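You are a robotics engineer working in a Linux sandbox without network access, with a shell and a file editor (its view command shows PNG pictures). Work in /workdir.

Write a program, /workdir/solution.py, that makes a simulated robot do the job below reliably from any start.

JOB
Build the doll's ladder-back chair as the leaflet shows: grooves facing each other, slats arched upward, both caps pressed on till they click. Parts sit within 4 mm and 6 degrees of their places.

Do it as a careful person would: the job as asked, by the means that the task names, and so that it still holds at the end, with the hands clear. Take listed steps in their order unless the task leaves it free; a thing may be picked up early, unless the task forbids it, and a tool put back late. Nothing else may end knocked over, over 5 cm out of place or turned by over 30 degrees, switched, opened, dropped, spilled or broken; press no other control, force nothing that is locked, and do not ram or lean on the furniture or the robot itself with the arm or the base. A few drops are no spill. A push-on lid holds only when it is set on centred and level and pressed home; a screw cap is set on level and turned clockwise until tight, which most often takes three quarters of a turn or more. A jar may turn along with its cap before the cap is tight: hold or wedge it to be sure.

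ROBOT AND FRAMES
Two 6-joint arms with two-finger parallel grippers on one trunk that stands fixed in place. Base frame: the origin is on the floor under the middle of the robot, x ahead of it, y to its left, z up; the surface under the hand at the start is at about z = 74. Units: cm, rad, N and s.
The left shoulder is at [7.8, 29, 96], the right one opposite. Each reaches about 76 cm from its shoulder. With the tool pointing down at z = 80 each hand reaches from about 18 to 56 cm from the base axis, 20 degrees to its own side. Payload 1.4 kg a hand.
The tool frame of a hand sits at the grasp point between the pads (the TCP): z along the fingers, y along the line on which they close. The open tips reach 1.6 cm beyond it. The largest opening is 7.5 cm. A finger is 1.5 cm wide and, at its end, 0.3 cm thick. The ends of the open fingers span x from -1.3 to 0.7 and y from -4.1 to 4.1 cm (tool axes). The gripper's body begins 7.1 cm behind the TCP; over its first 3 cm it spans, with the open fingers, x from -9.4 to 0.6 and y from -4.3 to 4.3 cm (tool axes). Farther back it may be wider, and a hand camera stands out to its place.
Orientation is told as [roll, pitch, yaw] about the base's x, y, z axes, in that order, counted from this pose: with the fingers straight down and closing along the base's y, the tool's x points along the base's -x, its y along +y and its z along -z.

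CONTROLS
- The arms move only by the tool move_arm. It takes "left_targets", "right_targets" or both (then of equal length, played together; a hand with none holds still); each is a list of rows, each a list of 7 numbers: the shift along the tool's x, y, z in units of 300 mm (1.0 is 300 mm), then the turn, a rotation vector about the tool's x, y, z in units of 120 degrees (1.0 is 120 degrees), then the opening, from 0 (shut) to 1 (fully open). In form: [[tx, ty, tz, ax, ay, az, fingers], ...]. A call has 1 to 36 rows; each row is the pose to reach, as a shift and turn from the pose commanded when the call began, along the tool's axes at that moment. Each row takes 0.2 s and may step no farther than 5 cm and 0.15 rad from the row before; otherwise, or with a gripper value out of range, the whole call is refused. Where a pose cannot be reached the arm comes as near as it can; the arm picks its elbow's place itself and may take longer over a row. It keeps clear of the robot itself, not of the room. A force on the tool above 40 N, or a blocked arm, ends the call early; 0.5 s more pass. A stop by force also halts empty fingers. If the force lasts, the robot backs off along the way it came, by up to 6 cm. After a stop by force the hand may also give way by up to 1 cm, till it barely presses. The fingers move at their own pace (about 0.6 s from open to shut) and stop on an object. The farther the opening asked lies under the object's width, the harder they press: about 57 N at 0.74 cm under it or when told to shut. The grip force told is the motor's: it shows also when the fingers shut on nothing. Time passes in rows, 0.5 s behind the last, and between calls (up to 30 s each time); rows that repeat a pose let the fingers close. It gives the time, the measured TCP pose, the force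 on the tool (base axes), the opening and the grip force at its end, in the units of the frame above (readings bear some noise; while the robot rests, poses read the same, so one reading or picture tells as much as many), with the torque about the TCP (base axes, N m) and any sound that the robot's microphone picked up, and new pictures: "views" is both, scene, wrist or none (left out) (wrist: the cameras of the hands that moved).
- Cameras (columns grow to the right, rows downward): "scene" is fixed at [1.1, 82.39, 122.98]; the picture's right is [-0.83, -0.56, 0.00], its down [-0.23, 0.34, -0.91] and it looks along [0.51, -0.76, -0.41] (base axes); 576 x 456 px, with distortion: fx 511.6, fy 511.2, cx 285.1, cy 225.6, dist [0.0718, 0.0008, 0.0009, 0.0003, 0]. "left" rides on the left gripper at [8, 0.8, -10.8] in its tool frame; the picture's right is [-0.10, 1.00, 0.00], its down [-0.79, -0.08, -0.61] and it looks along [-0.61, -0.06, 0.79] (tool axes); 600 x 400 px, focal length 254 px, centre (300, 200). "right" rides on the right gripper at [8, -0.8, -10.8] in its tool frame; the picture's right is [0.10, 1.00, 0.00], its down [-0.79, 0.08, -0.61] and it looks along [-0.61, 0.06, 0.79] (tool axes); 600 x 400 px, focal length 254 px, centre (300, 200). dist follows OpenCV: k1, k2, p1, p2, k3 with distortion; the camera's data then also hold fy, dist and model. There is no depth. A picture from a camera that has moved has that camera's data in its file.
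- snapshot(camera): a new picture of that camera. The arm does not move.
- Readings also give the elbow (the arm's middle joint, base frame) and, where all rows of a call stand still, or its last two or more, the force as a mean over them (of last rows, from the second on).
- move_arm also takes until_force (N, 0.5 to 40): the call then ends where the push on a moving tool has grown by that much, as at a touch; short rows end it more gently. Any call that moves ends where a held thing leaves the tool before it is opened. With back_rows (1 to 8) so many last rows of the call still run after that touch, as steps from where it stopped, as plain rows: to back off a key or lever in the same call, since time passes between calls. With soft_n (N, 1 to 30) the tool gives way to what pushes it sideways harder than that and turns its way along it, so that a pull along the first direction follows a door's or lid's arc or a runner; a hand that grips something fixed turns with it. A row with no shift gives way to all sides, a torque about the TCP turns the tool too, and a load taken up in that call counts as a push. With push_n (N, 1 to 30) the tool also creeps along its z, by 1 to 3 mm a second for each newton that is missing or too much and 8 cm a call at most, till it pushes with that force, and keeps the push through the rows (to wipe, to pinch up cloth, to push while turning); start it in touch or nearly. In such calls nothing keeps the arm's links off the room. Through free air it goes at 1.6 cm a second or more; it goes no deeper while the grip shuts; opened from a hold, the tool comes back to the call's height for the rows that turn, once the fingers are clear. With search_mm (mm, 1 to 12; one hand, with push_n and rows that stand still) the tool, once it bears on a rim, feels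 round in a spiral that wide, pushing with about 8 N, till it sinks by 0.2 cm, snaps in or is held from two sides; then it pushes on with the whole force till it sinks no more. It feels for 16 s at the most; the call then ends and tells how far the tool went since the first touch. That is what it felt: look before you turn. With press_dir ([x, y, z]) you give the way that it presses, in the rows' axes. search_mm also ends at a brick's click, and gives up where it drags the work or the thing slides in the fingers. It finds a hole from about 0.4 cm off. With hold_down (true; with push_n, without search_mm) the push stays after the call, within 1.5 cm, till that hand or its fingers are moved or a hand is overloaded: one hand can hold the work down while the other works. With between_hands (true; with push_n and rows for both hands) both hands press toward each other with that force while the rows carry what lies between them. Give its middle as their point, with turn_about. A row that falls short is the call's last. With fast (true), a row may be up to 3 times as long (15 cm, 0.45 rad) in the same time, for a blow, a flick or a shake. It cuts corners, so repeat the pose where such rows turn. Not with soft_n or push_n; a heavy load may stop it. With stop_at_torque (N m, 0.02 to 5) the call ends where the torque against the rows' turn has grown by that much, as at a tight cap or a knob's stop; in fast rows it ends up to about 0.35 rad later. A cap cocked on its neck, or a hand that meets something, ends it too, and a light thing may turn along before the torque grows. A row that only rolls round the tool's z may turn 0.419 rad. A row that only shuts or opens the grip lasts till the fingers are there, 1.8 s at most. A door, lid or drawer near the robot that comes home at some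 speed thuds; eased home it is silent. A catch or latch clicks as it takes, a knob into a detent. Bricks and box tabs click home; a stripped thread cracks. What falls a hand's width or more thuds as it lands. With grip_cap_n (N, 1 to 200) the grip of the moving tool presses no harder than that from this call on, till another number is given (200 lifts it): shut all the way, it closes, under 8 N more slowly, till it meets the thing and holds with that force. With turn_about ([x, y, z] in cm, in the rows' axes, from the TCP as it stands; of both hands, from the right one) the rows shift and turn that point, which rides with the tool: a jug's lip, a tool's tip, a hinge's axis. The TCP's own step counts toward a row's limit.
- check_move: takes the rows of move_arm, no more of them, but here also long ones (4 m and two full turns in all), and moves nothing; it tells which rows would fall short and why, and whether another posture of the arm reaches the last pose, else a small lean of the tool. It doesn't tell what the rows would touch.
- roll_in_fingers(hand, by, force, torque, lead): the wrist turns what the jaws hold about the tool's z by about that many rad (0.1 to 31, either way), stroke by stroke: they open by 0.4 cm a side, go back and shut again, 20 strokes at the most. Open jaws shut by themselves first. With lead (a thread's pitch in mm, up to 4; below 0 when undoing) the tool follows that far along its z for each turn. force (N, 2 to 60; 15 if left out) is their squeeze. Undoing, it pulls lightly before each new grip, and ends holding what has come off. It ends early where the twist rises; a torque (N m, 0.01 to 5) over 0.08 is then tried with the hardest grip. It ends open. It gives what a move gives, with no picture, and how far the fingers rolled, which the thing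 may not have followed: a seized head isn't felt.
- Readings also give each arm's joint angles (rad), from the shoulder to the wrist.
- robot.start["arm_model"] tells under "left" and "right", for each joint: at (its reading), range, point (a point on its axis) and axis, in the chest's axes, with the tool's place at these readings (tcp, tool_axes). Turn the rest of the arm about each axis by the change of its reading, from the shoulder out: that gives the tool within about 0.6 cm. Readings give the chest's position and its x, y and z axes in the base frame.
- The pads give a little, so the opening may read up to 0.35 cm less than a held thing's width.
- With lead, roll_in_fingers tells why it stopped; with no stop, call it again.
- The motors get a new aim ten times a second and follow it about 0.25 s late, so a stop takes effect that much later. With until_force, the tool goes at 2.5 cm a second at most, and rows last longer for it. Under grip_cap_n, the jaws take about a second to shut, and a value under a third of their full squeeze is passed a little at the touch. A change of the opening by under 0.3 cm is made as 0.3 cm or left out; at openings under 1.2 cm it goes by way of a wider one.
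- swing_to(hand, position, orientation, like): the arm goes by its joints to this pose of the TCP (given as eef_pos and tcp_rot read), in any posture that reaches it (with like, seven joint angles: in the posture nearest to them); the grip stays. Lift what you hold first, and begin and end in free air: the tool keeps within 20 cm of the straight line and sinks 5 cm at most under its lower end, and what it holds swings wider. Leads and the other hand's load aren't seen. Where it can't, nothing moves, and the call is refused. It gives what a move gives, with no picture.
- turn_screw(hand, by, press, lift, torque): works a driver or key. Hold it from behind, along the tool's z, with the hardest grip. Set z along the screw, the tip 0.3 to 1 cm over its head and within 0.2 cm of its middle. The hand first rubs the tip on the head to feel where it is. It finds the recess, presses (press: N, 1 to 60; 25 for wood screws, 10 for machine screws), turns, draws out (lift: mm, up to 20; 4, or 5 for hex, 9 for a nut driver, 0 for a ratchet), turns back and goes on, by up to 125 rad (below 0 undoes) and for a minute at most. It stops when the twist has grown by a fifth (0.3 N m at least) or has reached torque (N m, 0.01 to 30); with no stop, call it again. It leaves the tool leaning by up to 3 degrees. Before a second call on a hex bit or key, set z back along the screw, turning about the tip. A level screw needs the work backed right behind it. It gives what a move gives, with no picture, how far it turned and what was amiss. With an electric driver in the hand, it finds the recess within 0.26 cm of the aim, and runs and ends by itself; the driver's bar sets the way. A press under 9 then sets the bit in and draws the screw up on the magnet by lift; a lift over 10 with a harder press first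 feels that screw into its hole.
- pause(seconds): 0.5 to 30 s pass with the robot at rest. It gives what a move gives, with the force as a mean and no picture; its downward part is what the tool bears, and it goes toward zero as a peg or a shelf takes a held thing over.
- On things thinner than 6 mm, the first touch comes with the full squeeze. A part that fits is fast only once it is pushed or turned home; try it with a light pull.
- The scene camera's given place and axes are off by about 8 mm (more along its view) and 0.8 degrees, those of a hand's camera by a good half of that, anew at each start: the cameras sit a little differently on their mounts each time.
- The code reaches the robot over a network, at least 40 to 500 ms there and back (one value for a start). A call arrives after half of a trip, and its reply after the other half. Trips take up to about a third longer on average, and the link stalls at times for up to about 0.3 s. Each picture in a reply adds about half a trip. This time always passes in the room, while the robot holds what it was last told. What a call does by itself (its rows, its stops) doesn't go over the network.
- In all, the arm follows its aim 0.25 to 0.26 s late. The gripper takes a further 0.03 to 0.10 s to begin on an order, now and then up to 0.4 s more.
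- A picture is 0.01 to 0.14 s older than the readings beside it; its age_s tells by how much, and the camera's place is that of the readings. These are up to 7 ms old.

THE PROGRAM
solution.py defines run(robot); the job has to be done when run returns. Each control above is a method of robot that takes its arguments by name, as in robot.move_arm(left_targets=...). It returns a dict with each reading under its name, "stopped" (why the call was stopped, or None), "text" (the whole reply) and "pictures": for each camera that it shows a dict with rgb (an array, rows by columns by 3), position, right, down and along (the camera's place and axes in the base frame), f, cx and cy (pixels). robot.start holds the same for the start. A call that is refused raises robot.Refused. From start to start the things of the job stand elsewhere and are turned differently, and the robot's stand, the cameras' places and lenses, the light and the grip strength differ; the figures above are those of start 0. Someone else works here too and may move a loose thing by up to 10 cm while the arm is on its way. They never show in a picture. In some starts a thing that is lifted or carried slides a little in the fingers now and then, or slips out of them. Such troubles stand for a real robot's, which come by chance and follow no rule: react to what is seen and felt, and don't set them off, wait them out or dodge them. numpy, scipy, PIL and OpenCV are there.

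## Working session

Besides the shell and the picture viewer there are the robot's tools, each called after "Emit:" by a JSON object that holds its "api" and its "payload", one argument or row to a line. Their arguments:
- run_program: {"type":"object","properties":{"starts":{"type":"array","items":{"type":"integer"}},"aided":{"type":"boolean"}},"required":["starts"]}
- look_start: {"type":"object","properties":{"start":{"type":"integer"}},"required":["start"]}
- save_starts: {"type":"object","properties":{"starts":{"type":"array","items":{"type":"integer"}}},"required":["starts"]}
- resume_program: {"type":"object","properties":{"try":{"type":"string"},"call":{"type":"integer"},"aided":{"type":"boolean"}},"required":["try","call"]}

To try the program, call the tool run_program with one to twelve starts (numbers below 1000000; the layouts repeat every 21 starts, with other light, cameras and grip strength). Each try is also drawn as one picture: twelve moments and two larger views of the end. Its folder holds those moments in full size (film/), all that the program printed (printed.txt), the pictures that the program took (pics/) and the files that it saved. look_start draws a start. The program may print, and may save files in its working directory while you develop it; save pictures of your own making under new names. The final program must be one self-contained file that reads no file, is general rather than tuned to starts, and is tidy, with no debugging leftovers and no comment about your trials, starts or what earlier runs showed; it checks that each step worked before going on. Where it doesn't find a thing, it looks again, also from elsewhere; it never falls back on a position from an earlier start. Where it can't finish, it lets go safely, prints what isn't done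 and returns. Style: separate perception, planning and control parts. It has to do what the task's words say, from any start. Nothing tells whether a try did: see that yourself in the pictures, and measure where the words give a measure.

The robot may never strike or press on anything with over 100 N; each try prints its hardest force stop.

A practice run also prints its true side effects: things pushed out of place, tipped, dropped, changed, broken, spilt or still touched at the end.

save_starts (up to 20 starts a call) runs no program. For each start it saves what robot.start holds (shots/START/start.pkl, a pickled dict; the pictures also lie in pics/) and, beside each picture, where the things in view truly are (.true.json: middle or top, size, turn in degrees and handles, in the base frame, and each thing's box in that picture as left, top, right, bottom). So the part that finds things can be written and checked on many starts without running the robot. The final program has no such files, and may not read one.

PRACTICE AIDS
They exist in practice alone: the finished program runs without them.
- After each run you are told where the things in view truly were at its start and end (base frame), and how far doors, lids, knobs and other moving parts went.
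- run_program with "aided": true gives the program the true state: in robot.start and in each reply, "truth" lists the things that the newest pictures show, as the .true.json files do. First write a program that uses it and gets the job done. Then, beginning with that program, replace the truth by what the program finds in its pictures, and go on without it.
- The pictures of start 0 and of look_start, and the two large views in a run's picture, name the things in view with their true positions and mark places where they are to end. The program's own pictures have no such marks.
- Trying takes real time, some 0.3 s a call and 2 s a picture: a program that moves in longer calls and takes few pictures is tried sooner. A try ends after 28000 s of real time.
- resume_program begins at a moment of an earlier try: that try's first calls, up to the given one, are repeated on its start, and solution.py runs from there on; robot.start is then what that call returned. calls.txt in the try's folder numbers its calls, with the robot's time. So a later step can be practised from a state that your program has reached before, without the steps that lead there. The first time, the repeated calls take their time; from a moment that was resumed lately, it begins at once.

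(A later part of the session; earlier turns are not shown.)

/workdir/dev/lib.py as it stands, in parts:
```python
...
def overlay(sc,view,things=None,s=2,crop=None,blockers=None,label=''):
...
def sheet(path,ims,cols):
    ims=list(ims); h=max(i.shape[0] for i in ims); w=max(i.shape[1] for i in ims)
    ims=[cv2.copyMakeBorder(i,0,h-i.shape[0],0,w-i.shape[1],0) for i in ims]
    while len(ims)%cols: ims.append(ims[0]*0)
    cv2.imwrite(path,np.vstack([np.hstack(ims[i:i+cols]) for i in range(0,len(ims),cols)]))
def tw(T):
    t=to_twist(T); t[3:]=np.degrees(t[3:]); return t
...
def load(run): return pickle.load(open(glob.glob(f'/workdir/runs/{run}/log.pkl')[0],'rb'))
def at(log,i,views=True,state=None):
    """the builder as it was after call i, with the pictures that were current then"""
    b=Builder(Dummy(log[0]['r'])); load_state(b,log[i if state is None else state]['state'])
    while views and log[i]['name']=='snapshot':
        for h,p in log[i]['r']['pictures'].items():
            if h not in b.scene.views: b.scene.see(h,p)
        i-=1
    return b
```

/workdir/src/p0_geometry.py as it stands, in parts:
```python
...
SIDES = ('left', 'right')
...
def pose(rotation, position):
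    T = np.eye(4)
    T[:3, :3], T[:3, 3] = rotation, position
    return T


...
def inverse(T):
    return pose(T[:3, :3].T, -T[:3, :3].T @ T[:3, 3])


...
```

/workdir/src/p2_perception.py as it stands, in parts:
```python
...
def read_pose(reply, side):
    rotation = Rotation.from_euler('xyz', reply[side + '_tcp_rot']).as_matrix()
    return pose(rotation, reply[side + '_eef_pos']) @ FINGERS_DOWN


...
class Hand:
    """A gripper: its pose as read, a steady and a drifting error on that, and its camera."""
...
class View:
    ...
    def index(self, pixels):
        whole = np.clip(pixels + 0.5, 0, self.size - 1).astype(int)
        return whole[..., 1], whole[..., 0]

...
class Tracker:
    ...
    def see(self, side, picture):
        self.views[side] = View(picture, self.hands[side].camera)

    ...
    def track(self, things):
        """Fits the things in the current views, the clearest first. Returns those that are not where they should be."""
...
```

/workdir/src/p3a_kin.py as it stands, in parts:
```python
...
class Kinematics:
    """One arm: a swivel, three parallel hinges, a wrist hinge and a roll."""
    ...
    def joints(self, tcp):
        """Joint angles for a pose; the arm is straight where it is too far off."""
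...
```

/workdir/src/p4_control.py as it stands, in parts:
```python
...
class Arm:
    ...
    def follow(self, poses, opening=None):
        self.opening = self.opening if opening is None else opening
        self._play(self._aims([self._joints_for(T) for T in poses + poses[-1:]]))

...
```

View /workdir/runs/011_start10/film.png

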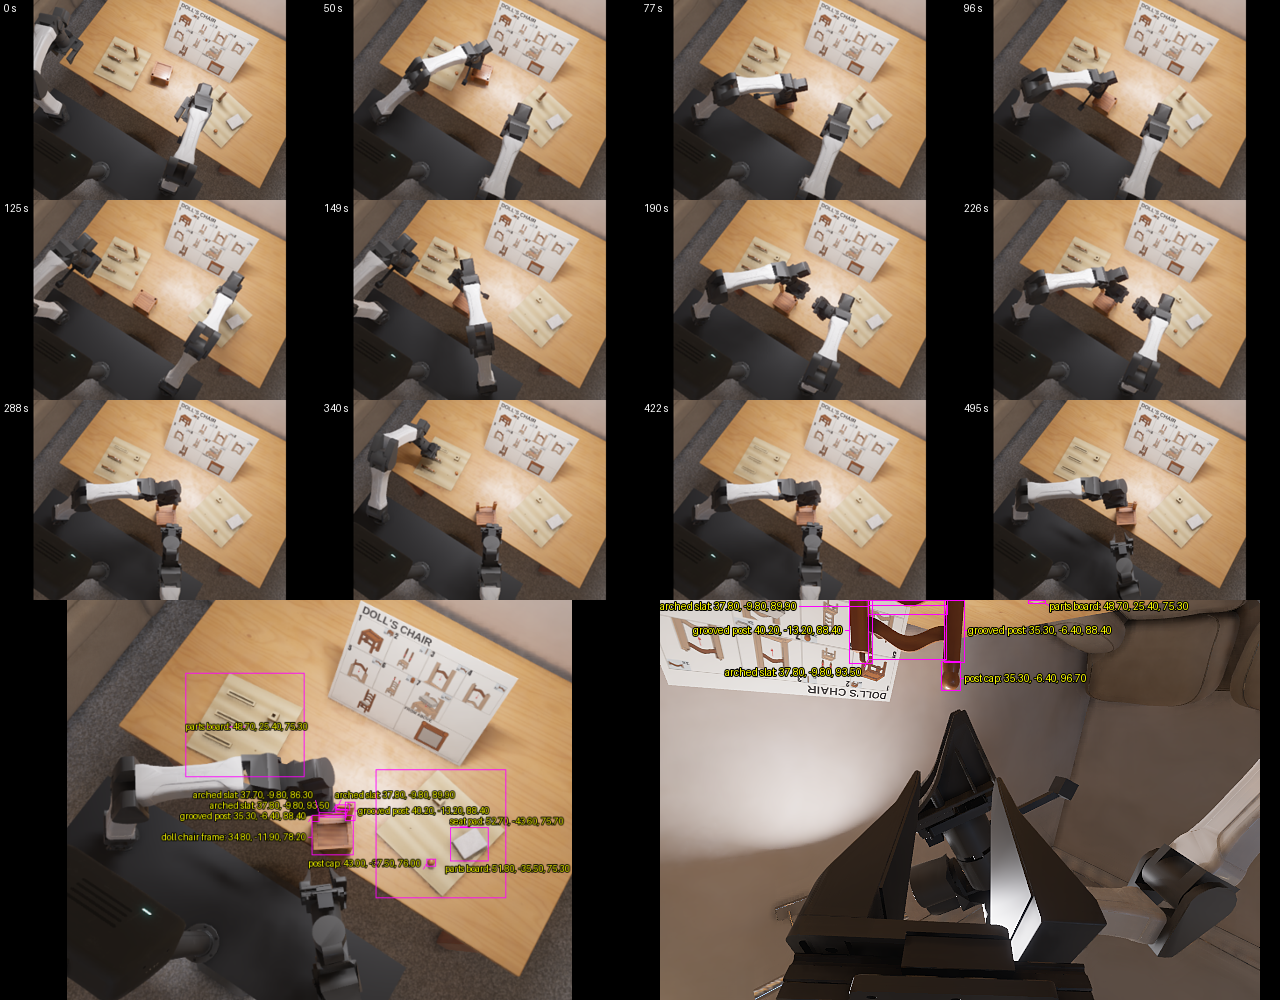

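```bash
cd /workdir/dev; export OMP_NUM_THREADS=1 OPENBLAS_NUM_THREADS=1; python - <<'E'
from lib import *
log=load('011_start6'); ims=[]
b=at(log,7,state=6); sc=b.scene;H=sc.hands['left']; M=Hand(log[0]['r'],'left').camera.T
for i in (7,9,11,13,15):
    p=log[i]['r']['pictures']['left']
    sc.follow(log[i-1]['r'],'left'); sc.see('left',p); sc.track([sc.frame]); print(i,sc.report,tw(inverse(H.read.T@M)@pose(np.array([p['right'],p['down'],p['along']]).T,p['position'])),log[i-1]['r']['left_contact_force'],log[i-1]['r']['left_joint angles'],H.read.position,log[i-1]['state']['arms']['left'][0][:3,3])
    if i>11: ims.append(overlay(sc,sc.views['left'],s=1))
for run in ('011_start9','011_start10'):
  log=load(run); D=[]
  for i,l in enumerate(log):
    if l['name']=='move_arm': last=l['r']
    elif i:
        (h,p),=l['r']['pictures'].items(); M=Hand(log[0]['r'],h).camera.T
        D.append(tw(inverse(read_pose(last,h))@pose(np.array([p['right'],p['down'],p['along']]).T,p['position'])@inverse(M)))
  D=np.array(D); print(D.std(0)*10,np.abs(D).max(0)*10)
print({k:v for k,v in p.items() if k!='rgb'})
fs=sorted(glob.glob('../runs/011_start0/film/*')); print(fs[-3:])
ims+=[cv2.resize(cv2.imread(f),(600,450)) for f in fs[-2:]]
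sheet('../tmp/a.png',ims,2)
E
```

```text
7 [('frame', 'L', 0.81)] [-0.01 -0.03 -0.02  0.07  0.11  0.02] [-1.0, 0.7, -0.2] [0.433, 0.902, 0.0, 1.005, 1.196, 1.522, -1.25] [50.41 13.2  85.69] [50.35 13.11 85.18]
9 [('frame', 'L', 0.8)] [-0.02 -0.01 -0.05  0.13  0.09  0.03] [-0.3, -0.4, 0.7] [0.396, 1.122, 0.0, 0.675, 1.386, 1.457, -1.309] [51.98 13.34 83.46] [51.31 13.36 83.06]
11 [('frame', 'L', 0.81)] [-0.03 -0.01 -0.06  0.1   0.14 -0.  ] [-0.4, -0.8, -0.2] [0.393, 1.164, 0.0, 0.583, 1.471, 1.435, -1.307] [51.49 13.31 83.8 ] [51.27 13.28 83.49]
13 [('frame', 'L', 0.81)] [-0.02 -0.07  0.02  0.23 -0.06 -0.19] [-3.0, 1.2, 0.1] [0.391, 1.211, 0.0, 0.468, 1.496, 1.429, -1.309] [52.73 12.8  84.18] [52.53 12.78 83.77]
15 [('frame', 'L', 0.35)] [-0.15 -0.15  0.17  0.28 -0.37 -0.3 ] [1.4, -0.7, 2.0] [0.396, 1.25, 0.0, 0.386, 1.497, 1.44, -1.304] [53.76 12.18 84.23] [53.19 12.32 83.68]
[0.31 0.53 0.32 0.69 0.48 0.43] [1.01 1.79 1.04 1.97 1.56 1.5 ]
[0.28 0.61 0.41 0.5  0.41 0.53] [1.21 1.64 1.64 1.64 1.04 1.14]
{'position': array([ 17.  , -20.25,  99.51]), 'right': array([-0.63,  0.77, -0.09]), 'down': array([-0.34, -0.17,  0.92]), 'along': array([0.69, 0.62, 0.37]), 'f': 253.7, 'cx': 300.0, 'cy': 200.0, 'age_s': 0.039}
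['../runs/011_start0/film/09_232s.png', '../runs/011_start0/film/10_259s.png', '../runs/011_start0/film/11_290s.png']
```

View /workdir/tmp/a.png

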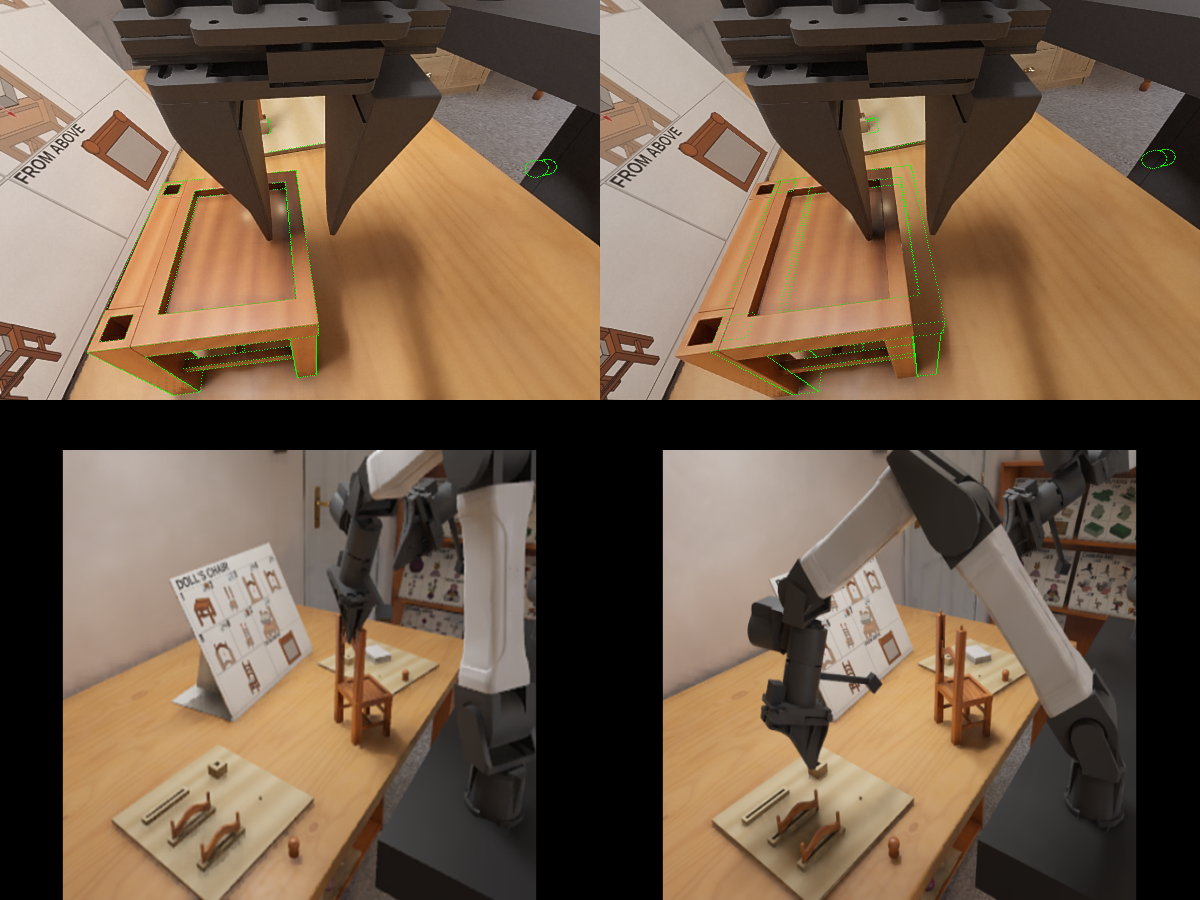

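```bash
cd /workdir/dev; cat plot.py; export OMP_NUM_THREADS=1 OPENBLAS_NUM_THREADS=1; python -c "import matplotlib" ; cat > j1.py <<'E'
from lib import *
np.set_printoptions(formatter={'float':lambda x:'%5.1f'%x})
for run in sys.argv[1:]:
    log=load(run); K={h:Kinematics(log[0]['r'],h) for h in SIDES}
    for h in SIDES:
        print(run,h); rows=[]
        for i,l in enumerate(log):
            if l['name']=='snapshot' and h in l['r']['pictures']:
                j=i+1 if i+1<len(log) and log[i+1]['name']=='snapshot' else i
                s=log[j]['state']; k=3*SIDES.index(h); R=s['hands'][h][0]; T=R@s['nodes'][k][1]@s['nodes'][k+1][1]
                q=K[h].joints(R); d=K[h].joints(T)-q
                row=(i,np.degrees(np.r_[q[0],q[1:4].sum(),q[4:]]),np.degrees(np.r_[d,d[1:4].sum()]),l['stack'][1:3])
                if rows and np.abs(rows[-1][1]-row[1]).max()<8: rows[-1]=row
                else: rows.append(row)
        for r in rows: print(*r)
E
python j1.py 011_start9 011_start10
```

```text
import numpy as np, cv2
COL=[(200,0,0),(0,0,220),(0,150,0),(0,140,220),(160,0,160),(0,0,0)]
def plot(series,title='',w=300,h=220,lines=True):
    im=np.full((h,w,3),255,np.uint8)
    X=np.concatenate([s[0] for s in series]);Y=np.concatenate([s[1] for s in series])
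    x0,x1,y0,y1=X.min(),X.max()+1e-9,Y.min(),Y.max()+1e-9
    f=lambda x,y:np.c_[10+(np.asarray(x)-x0)/(x1-x0)*(w-20),h-18-(np.asarray(y)-y0)/(y1-y0)*(h-36)].astype(np.int32)
    if y0<0<y1: cv2.polylines(im,[f([x0,x1],[0,0])],False,(200,200,200))
    for k,(x,y) in enumerate(series):
        p=f(x,y)
        if lines: cv2.polylines(im,[p],False,COL[k%6],1,cv2.LINE_AA)
        for a in p: cv2.circle(im,tuple(map(int,a)),1,COL[k%6],-1)
    cv2.putText(im,f'{title} y {y0:.3g}..{y1:.3g}',(4,12),0,.42,(0,0,0)); cv2.putText(im,f'x {x0:.3g}..{x1:.3g}',(4,h-4),0,.42,(0,0,0))
    im[0]=0;im[:,0]=0
    return im
011_start9 left
55 [-12.3 -13.4   1.3   4.1] [  1.3  -0.7   0.1   0.8  -0.1   1.1   0.2] ['fit_post', 'look']
67 [-12.1 -31.3   8.2   9.8] [  0.7  -0.7   0.8   0.1  -0.3   1.6   0.2] ['fit_post', 'offer']
84 [-41.6 -23.2 -25.3 -48.2] [  0.6  -0.5   0.7   1.0   0.4   1.3   1.2] ['fit_post', 'observe']
90 [-33.3 -32.9   0.5  -3.1] [  0.4  -0.7   0.8   0.6   0.2   1.6   0.7] ['fit_post', 'look']
103 [  0.6   2.8  22.3  90.2] [  0.5  -0.2   0.1   0.0  -0.1   1.8  -0.1] ['fit_slat', 'offer']
128 [-33.5 -24.6  -0.0  -3.6] [  0.3  -0.6   0.4   0.8   0.3   1.7   0.6] ['fit_slat', 'look']
141 [  0.2   3.0  22.4  90.9] [  0.5   0.0  -0.5   0.4  -0.1   2.0  -0.1] ['fit_slat', 'offer']
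166 [-33.2 -24.5  -0.5  -3.4] [  0.3  -0.5   0.2   0.8   0.4   1.8   0.6] ['fit_slat', 'look']
177 [ -0.7   2.9  22.6  91.8] [  0.5  -0.0  -0.5   0.5  -0.0   2.0  -0.1] ['fit_slat', 'offer']
202 [-33.1 -23.3  -0.5  -3.9] [  0.2  -0.5   0.3   0.8   0.5   1.8   0.6] ['fit_slat', 'look']
011_start9 right
4 [  9.8 -12.7  -0.9  -3.9] [  0.5  -0.9  -0.2   0.6   1.1  -0.5  -0.5] ['survey', 'look']
13 [ 22.7  -6.0  -5.4 -32.5] [  0.2  -1.7   2.7  -1.6   1.0  -0.0  -0.6] ['bring_frame', 'pick']
22 [ 40.2  -4.4  -5.5 -41.0] [  0.5  -0.6   0.7  -0.4   0.6  -0.5  -0.3] ['bring_frame', 'look']
35 [  8.1 -29.9 -10.7 -15.5] [  0.2  -1.4   1.8  -1.0   0.9  -0.2  -0.6] ['fit_post', 'offer']
56 [ 41.2 -23.2  23.0  41.0] [  0.2  -0.2   0.1  -0.1   0.6   0.1  -0.2] ['fit_post', 'look']
91 [  9.8 -11.8  -1.5  -4.2] [  0.3  -1.2   0.2   0.1   1.2  -0.2  -0.8] ['fit_post', 'look']
203 [ 45.4 -62.3   0.1  -0.7] [  0.4  -1.3   0.8   0.4   0.4   0.4  -0.0] ['fit_slat', 'look']
212 [  1.7 -33.1   2.9   5.3] [ -0.5  -1.4   1.1  -0.0   1.8   0.6  -0.4] ['fit_cap', 'offer']
011_start10 left
3 [-10.5 -12.8   0.8   4.3] [ -1.5   1.1  -1.3   1.0   1.4   1.0   0.8] ['survey', 'look']
13 [-26.6 -15.9  11.2  38.6] [ -0.9   1.9  -3.5   2.4   1.6   0.5   0.8] ['bring_frame', 'pick']
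23 [-44.8   8.9 -18.9 -107.1] [ -0.9   2.1  -3.5   1.9   2.2   0.7   0.5] ['bring_frame', 'look']
29 [-39.6  -3.5   5.7  69.0] [ -0.8   0.8  -1.4   1.2   1.8   0.4   0.7] ['bring_frame', 'pick']
38 [-38.0  -5.1   3.5  37.0] [ -0.9   1.1  -1.6   1.3   1.9   0.6   0.8] ['bring_frame', 'look']
70 [ -8.9 -12.3  -0.8   2.6] [ -1.3   0.7  -0.7   0.5   1.4   0.8   0.5] ['fit_post', 'look']
80 [-13.4 -31.5   9.4  15.0] [ -0.8   0.6  -1.0   0.9   1.3   0.4   0.5] ['fit_post', 'offer']
115 [-40.6 -21.5 -26.4 -48.7] [ -0.6   0.2  -0.6   0.7   1.4   0.3   0.3] ['fit_post', 'observe']
121 [-52.4 -34.3  -0.4  -1.3] [ -0.7   4.9  -9.0   5.4   1.8  -0.1   1.3] ['fit_post', 'look']
131 [  9.0   2.8 -37.2 -95.0] [ -0.9   1.4  -2.8   1.8   1.3   0.7   0.4] ['fit_slat', 'offer']
186 [-51.2 -37.5  -3.3  -4.6] [ -0.2   1.3  -1.6   1.6   1.2  -0.9   1.3] ['fit_slat', 'look']
200 [  9.8   4.2 -36.9 -96.6] [ -1.0   0.5  -1.2   0.9   1.3   0.9   0.2] ['fit_slat', 'offer']
224 [-50.8 -37.3  -3.3  -2.7] [ -0.5   1.4  -1.7   1.6   1.5  -0.5   1.3] ['fit_slat', 'look']
234 [ 10.4   4.0 -36.9 -97.1] [ -1.0   0.5  -1.2   0.9   1.2   0.9   0.2] ['fit_slat', 'offer']
258 [-51.1 -37.8  -3.0  -3.0] [ -0.5   1.4  -1.8   1.6   1.6  -0.4   1.2] ['fit_slat', 'look']
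268 [-19.0 -24.2  -5.3  -9.6] [ -0.6   0.7  -1.7   1.8   1.3   0.1   0.9] ['fit_cap', 'offer']
304 [-51.0 -29.8  -3.1  -4.5] [  0.1   1.3  -1.5   1.3   1.2  -1.4   1.1] ['fit_cap', 'look']
011_start10 right
4 [ 10.6 -12.3  -0.6  -4.7] [ -2.5   0.4  -0.7   2.4   2.2   1.4   2.1] ['survey', 'look']
49 [  0.4 -33.8  -8.5 -11.0] [ -1.4   0.6  -0.8   2.2   2.2   0.6   2.0] ['fit_post', 'offer']
71 [ 43.3 -27.3  22.7  39.7] [ -1.7   0.0   0.1   2.7   1.6   0.9   2.9] ['fit_post', 'look']
116 [  9.2 -16.3  52.9  71.2] [ -2.2   0.8  -1.2   4.2   1.8   1.9   3.8] ['fit_post', 'observe']
122 [ 10.4 -11.1  -1.4  -2.4] [ -2.3   0.5  -0.6   2.1   2.1   1.0   2.0] ['fit_post', 'look']
259 [ 32.9 -64.3  -6.3  -3.1] [ -3.7  -0.5   0.4   2.1   4.1   1.5   2.1] ['fit_slat', 'look']
305 [ 45.5 -74.2  -7.2  -2.2] [ -0.6  -2.3   1.7   2.0   0.3   0.1   1.5] ['fit_cap', 'look']Traceback (most recent call last):
  File "<string>", line 1, in <module>
    import matplotlib
ModuleNotFoundError: No module named 'matplotlib'
```

```bash
cd /workdir && ls && wc -l src/*.py dev/*.py && cat src/p0_geometry.py src/p1_models.py
```

```text
__pycache__
dev
pics
runs
shots
solution.py
src
start0
tmp
   114 src/p0_geometry.py
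   223 src/p1_models.py
   357 src/p2_perception.py
   152 src/p2b_scene.py
    66 src/p3a_kin.py
   243 src/p3b_planner.py
   105 src/p4_control.py
   295 src/p5_job.py
    26 dev/ba.py
    89 dev/base.py
    11 dev/c1.py
    18 dev/c2.py
    32 dev/c3.py
    58 dev/c4.py
    20 dev/d1.py
    12 dev/d2.py
    38 dev/e1.py
    50 dev/e2.py
    66 dev/e3.py
    63 dev/e4.py
    58 dev/e5.py
    43 dev/fake.py
    15 dev/j1.py
    16 dev/k1.py
     7 dev/lag.py
    34 dev/lib.py
    17 dev/mont.py
    15 dev/plot.py
    13 dev/r1.py
    28 dev/r2.py
    12 dev/show.py
    16 dev/t1.py
    25 dev/t10.py
    15 dev/t11.py
    18 dev/t12.py
     8 dev/t2.py
    20 dev/t3.py
    42 dev/t4.py
    16 dev/t5.py
    12 dev/t6.py
     9 dev/t7.py
    11 dev/t8.py
    21 dev/t9.py
   247 dev/vis0.py
    52 dev/wrap.py
    43 dev/x_post.py
     5 dev/x_survey.py
  2856 total
"""Builds the doll's ladder-back chair with two arms.

The parts of this file, in order: geometry, models, perception, planning,
control and the job itself. Lengths are in cm, forces in N, joint angles in
rad and all other angles in degrees. A pose is a 4 x 4 matrix.
"""
import itertools
from collections import namedtuple
from functools import cached_property

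import cv2
import numpy as np
from scipy.spatial import ConvexHull
from scipy.spatial.distance import cdist
from scipy.spatial.transform import Rotation

SIDES = ('left', 'right')
TABLE_Z = 74.0


class Trouble(Exception):
    """A step did not work out; the message says how."""


def other_side(side):
    return SIDES[1 - SIDES.index(side)]


# =============================================================================
# Geometry
# =============================================================================

FINGERS_DOWN = np.diag([-1.0, 1.0, -1.0, 1.0])
X, Y, Z = np.eye(3)


def pose(rotation, position):
    T = np.eye(4)
    T[:3, :3], T[:3, 3] = rotation, position
    return T


def shift(x=0.0, y=0.0, z=0.0):
    return pose(np.eye(3), (x, y, z))


def from_twist(twist):
    """The pose of a shift and a rotation vector (rad), given as six numbers."""
    return pose(cv2.Rodrigues(np.array(twist[3:], float))[0], twist[:3])


def to_twist(T):
    return np.r_[T[:3, 3], Rotation.from_matrix(T[:3, :3]).as_rotvec()]


def turn(axis, degrees):
    return pose(cv2.Rodrigues(unit(axis) * np.radians(degrees))[0], 0.0)


def about(point, T):
    """The motion T, carried out about a point instead of the origin."""
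    return shift(*point) @ T @ shift(*-np.asarray(point))


def inverse(T):
    return pose(T[:3, :3].T, -T[:3, :3].T @ T[:3, 3])


def apply(T, points):
    return np.asarray(points) @ T[:3, :3].T + T[:3, 3]


def unit(vector):
    return np.asarray(vector, float) / np.linalg.norm(vector)


def heading(vector):
    return np.degrees(np.arctan2(vector[1], vector[0]))


def wrap(degrees):
    return (degrees + 180.0) % 360.0 - 180.0


def tilt(T):
    return np.degrees(np.arccos(np.clip(T[2, 2], -1.0, 1.0)))


def gap(A, B):
    """Distance and angle between two poses."""
    twist = to_twist(inverse(A) @ B)
    return np.linalg.norm(twist[:3]), np.degrees(np.linalg.norm(twist[3:]))


def tool_pose(position, yaw, pitch):
    """Fingers down, then swung up by `pitch` toward the heading `yaw`."""
    return shift(*position) @ turn(Z, yaw) @ turn(Y, -pitch) @ FINGERS_DOWN


def corners(xs, ys, zs):
    return np.array(list(itertools.product(xs, ys, zs)), float)


def circle(radius, z, count):
    angles = np.arange(count) * 2 * np.pi / count
    return np.c_[radius * np.cos(angles), radius * np.sin(angles), np.full(count, z)]


def raised(T, height):
    return shift(z=height) @ T


def between(A, B, share):
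    return A @ from_twist(share * to_twist(inverse(A) @ B))


# =============================================================================
# Models
# =============================================================================
# A part's origin is the middle of its underside. The chair's back is at +y,
# a post's groove faces its +x, and a slat's length lies along its x.

SEAT_Z = 8.5
SOCKET_X, SOCKET_Y = 4.2, 3.59
RECESS_X, RECESS_Y, RECESS_Z = 3.86, (-3.59, 2.11), 7.95
TENON, GROOVE_FOOT, POST_TOP, PIN_TOP = 1.81, 3.8, 14.8, 15.7
SLAT_END, SLAT_HEIGHT = 3.64, 3.6
BALL_RADIUS, BALL_Z, COLLAR_RADIUS = 0.94, 1.55, 0.84
PAD_X, PAD_Y, PAD_TOP = 3.78, 2.78, 1.8
BOARD_TOP = 0.8


class Shape:
    """Convex solids, which hide and block, and the edges that a camera sees."""

    def __init__(self, spacing=0.15):
        self.spacing, self.solids, self.lines = spacing, [], []

    def solid(self, points):
        self.solids.append(np.array(points, float))

    def line(self, *points):
        self.lines += zip(points, points[1:])

    def ring(self, xs, ys, z):
        self.line(*[(xs[i], ys[j], z) for i, j in ((0, 0), (1, 0), (1, 1), (0, 1), (0, 0))])

    def uprights(self, xs, ys, zs):
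        for x, y in itertools.product(xs, ys):
            self.line((x, y, zs[0]), (x, y, zs[1]))

    def box(self, xs, ys, zs, rings=(0, 1)):
        self.solid(corners(xs, ys, zs))
        self.uprights(xs, ys, zs)
        for end in rings:
            self.ring(xs, ys, zs[end])

    @cached_property
    def vertices(self):
        return np.vstack(self.solids)

    @cached_property
    def centre(self):
        return (self.vertices.min(0) + self.vertices.max(0)) / 2

    @cached_property
    def radius(self):
        return np.linalg.norm(self.vertices - self.centre, axis=1).max()

    @cached_property
    def faces(self):
        """The planes of all solids, and the index at which each solid's begin."""
        planes = [np.unique(ConvexHull(solid).equations.round(5), axis=0) for solid in self.solids]
        return np.vstack(planes), np.cumsum([0] + [len(p) for p in planes[:-1]])

    @cached_property
    def skin(self):
        """Points spread over the surface, for distance checks."""
        lines = [(solid[a], solid[b]) for solid in self.solids for face in ConvexHull(solid).simplices
                 for a, b in itertools.combinations(face, 2)]
        points = np.vstack([self.vertices, sample_lines(lines, 0.7)[0]])
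        return points[np.unique(np.floor(points / (4 * self.spacing)), axis=0, return_index=True)[1]]

    @cached_property
    def edges(self):
        return sample_lines(self.lines, self.spacing)

    def outline(self, eye):
        """Points on the edges, the step to the next point, and each point's edge."""
        return self.edges

    def distance(self, points):
        planes, starts = self.faces
        return np.maximum.reduceat(points @ planes[:, :3].T + planes[:, 3], starts, axis=1).min(1)

    def hides(self, eye, points, grow):
        """Which of the points are hidden from the eye, with the solids grown a little."""
        planes, starts = self.faces
        rate = (points - eye) @ planes[:, :3].T + 1e-12
        hit = (grow - planes[:, :3] @ eye - planes[:, 3]) / rate
        enter = np.maximum.reduceat(np.where(rate < 0, hit, -np.inf), starts, axis=1)
        leave = np.minimum.reduceat(np.where(rate > 0, hit, np.inf), starts, axis=1)
        return ((enter < leave) & (enter > 0) & (enter < 1)).any(1)


def sample_lines(lines, spacing):
    lines = np.array(lines, float)
    spans = lines[:, 1] - lines[:, 0]
    counts = np.maximum(1, np.round(np.linalg.norm(spans, axis=1) / spacing)).astype(int)
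    edge = np.repeat(np.arange(len(lines)), counts)
    along = np.concatenate([(np.arange(count) + 0.5) / count for count in counts])
    return lines[edge, 0] + along[:, None] * spans[edge], (spans / counts[:, None])[edge], edge


class CapShape(Shape):
    """A ball on a collar; its outline depends on where it is seen from."""

    def __init__(self):
        super().__init__(0.1)
        self.solid(np.vstack([circle(COLLAR_RADIUS, z, 12) for z in (0, 0.95)]))
        ball = np.vstack([circle(np.cos(a), np.sin(a), 8) for a in np.radians([-70, -35, 0, 35, 70])])
        self.solid(ball * BALL_RADIUS + BALL_Z * Z)

    def outline(self, eye):
        toward = eye - BALL_Z * Z
        sine = min(BALL_RADIUS / np.linalg.norm(toward), 1.0)
        across = unit(np.cross(toward, Z) + 1e-9 * X)
        axes = np.array([across, np.cross(unit(toward), across), unit(toward)])
        ball = BALL_RADIUS * circle(np.sqrt(1 - sine ** 2), sine, 40) @ axes + BALL_Z * Z
        lines = [pair for loop in (ball, circle(COLLAR_RADIUS, 0, 40)) for pair in zip(loop, np.roll(loop, 1, 0))]
        lines += [(foot, foot + 0.95 * Z) for foot in (across * COLLAR_RADIUS, -across * COLLAR_RADIUS)]
        points, steps, edge = sample_lines(lines, self.spacing)
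        return points, steps, np.where(edge < 80, edge // 5, edge)


def frame_shape():
    shape = Shape()
    wide, deep, under = 4.99, 4.38, 7.25
    shape.ring((-wide, wide), (-deep, deep), SEAT_Z)
    for z in (SEAT_Z, RECESS_Z):
        shape.ring((-RECESS_X, RECESS_X), RECESS_Y, z)
    shape.line((-wide, 2.82, under), (-wide, -deep, under), (wide, -deep, under), (wide, 2.82, under))
    shape.line((-3.46, deep, under), (3.46, deep, under))
    shape.solid(corners((-wide, wide), (-deep, deep), (under, RECESS_Z)))
    for m, inner in zip((-1, 1), RECESS_Y):
        shape.solid(corners((-wide, wide), (inner, m * deep), (under, SEAT_Z)))
        shape.solid(corners((m * RECESS_X, m * wide), (-deep, deep), (under, SEAT_Z)))
        shape.ring((m * SOCKET_X - 0.475, m * SOCKET_X + 0.475), (SOCKET_Y - 0.475, SOCKET_Y + 0.475), SEAT_Z)
        shape.uprights([m * wide], (-deep, deep), (under, SEAT_Z))
        shape.box((m * 3.46, m * wide), (2.82, deep), (0, under), rings=[0])
        shape.box((m * 3.84, m * 4.89), (-4.32, -3.15), (0, under), rings=[0])
        shape.solid(corners((m * 4.09, m * 4.51), (-3.15, 2.82), (2.64, 3.29)))
        for x, z in itertools.product((m * 4.09, m * 4.51), (2.64, 3.29)):
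            shape.line((x, -3.15, z), (x, 2.82, z))
    for x, ys, zs in ((4.09, (-0.33, 0.1), (2.77, 3.17)), (3.81, (-3.92, -3.45), (4.05, 4.7))):
        shape.solid(corners((-x, x), ys, zs))
        for y, z in itertools.product(ys, zs):
            shape.line((-x, y, z), (x, y, z))
    return shape


def post_shape():
    shape = Shape()
    half, tenon, slot, floor, foot = 0.735, 0.445, 0.26, 0.31, GROOVE_FOOT
    square = (-half, half)
    shape.box((-tenon, tenon), (-tenon, tenon), (0, TENON), rings=[0])
    shape.ring(square, square, TENON)
    shape.uprights(square, square, (TENON, POST_TOP))
    shape.line((-half, half, POST_TOP), (-half, -half, POST_TOP))
    shape.line((half, slot, foot), (half, -slot, foot))
    shape.solid(corners((-half, floor), square, (TENON, POST_TOP)))
    shape.solid(corners(square, square, (TENON, foot)))
    shape.solid(np.vstack([circle(0.25, z, 8) for z in (POST_TOP, PIN_TOP)]))
    for m in (-1, 1):
        shape.line(*[(x, m * y, POST_TOP) for x, y in ((-half, half), (half, half), (half, slot), (floor, slot))])
        shape.line((half, m * slot, foot), (half, m * slot, POST_TOP))
        shape.solid(corners(square, (m * slot, m * half), (TENON, POST_TOP)))
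    return shape


def slat_shape(outer=3.84, inner=3.43, thick=0.2, low=0.9, high=2.08, rise0=1.17, rise1=1.27):
    shape = Shape()
    faces = (-thick, thick)
    for m in (-1, 1):
        shape.solid(corners((m * inner, m * outer), faces, (0, SLAT_HEIGHT)))
        shape.uprights([m * outer], faces, (0, SLAT_HEIGHT))
        for z, band in ((0, low), (SLAT_HEIGHT, high)):
            shape.ring((m * inner, m * outer), faces, z)
            shape.uprights([m * inner], faces, (z, band))
    xs = np.linspace(-inner, inner, 13)
    arch = 0.5 + 0.5 * np.cos(np.pi * xs / inner)
    curves = [np.c_[xs, np.full(13, y), z + rise * arch] for y in faces for z, rise in ((low, rise0), (high, rise1))]
    for curve in curves:
        shape.line(*curve)
    for k in range(12):
        shape.solid(np.vstack([curve[k:k + 2] + [-0.03 * X, 0.03 * X] for curve in curves]))
    return shape


def pad_shape():
    shape = Shape()
    shape.box((-PAD_X, PAD_X), (-PAD_Y, PAD_Y), (0, 0.55))
    shape.box((-3.71, 3.71), (-2.72, 2.72), (0.55, 1.67), rings=[1])
    return shape


def board_shape(holder, racks):
    shape = Shape(0.3)
    shape.solid(corners((-12, 12), (-12.5, 12.5), (0, BOARD_TOP)))
    shape.ring((-12, 12), (-12.5, 12.5), BOARD_TOP)
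    for (x, y), long, wide, top in [(holder, 1.27, 1.27, 2.58)] + [(rack, 4.39, 0.73, 1.58) for rack in racks]:
        shape.box((x - long, x + long), (y - wide, y + wide), (BOARD_TOP, top))
    return shape


def finger_shape(m):
    """The finger on the side m of the tool's y, with its pad at y = 0."""
    shape = Shape()
    front = np.array([(0.62, 0.26, 1.6), (0.72, 0.41, 0.3), (0.72, 0.67, -1.18), (0.75, 2.19, -4.84)]) * (1, m, 1)
    back = np.array([(0.6, 0, 1.6), (-0.57, 0, 1.58), (-2.59, 0, -1.11), (-3.83, 0, -3.14)])
    shape.line(*front[::-1], *back)
    shape.solid(np.vstack([front[:3], front[:3] * (1, 0, 1), back[:3], back[:3] + 0.26 * m * Y]))
    shape.solid(np.vstack([front[2:], front[2:] * (1, 0, 1), back[2:], back[2:] + 0.5 * m * Y,
                           corners((-7.0, 0.7), (0, 2.5 * m), [-7.0]), [(0.7, 2.5 * m, -5.8)]]))
    return shape


def palm_shape(camera):
    """The gripper's body with the wrist, the camera and its stalk."""
    shape = Shape(0.3)
    shape.solid(corners((-9.4, 0.6), (-4.3, 4.3), (-10.2, -7.0)))
    shape.solid(corners((-7.0, 0.7), (-3.5, 3.5), (-7.0, -6.0)))
    shape.solid(np.vstack([circle(4.0, z, 8) for z in (-21, -10)]) - 4.4 * X)
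    lens = apply(camera, corners((-1.2, 1.2), (-1.2, 1.2), (-2.2, 0.6)))
    shape.solid(lens)
    shape.solid(np.vstack([corners(*[(c - 0.6, c + 0.6) for c in end]) for end in ((-1.5, 0, -13), lens.mean(0))]))
    return shape
```

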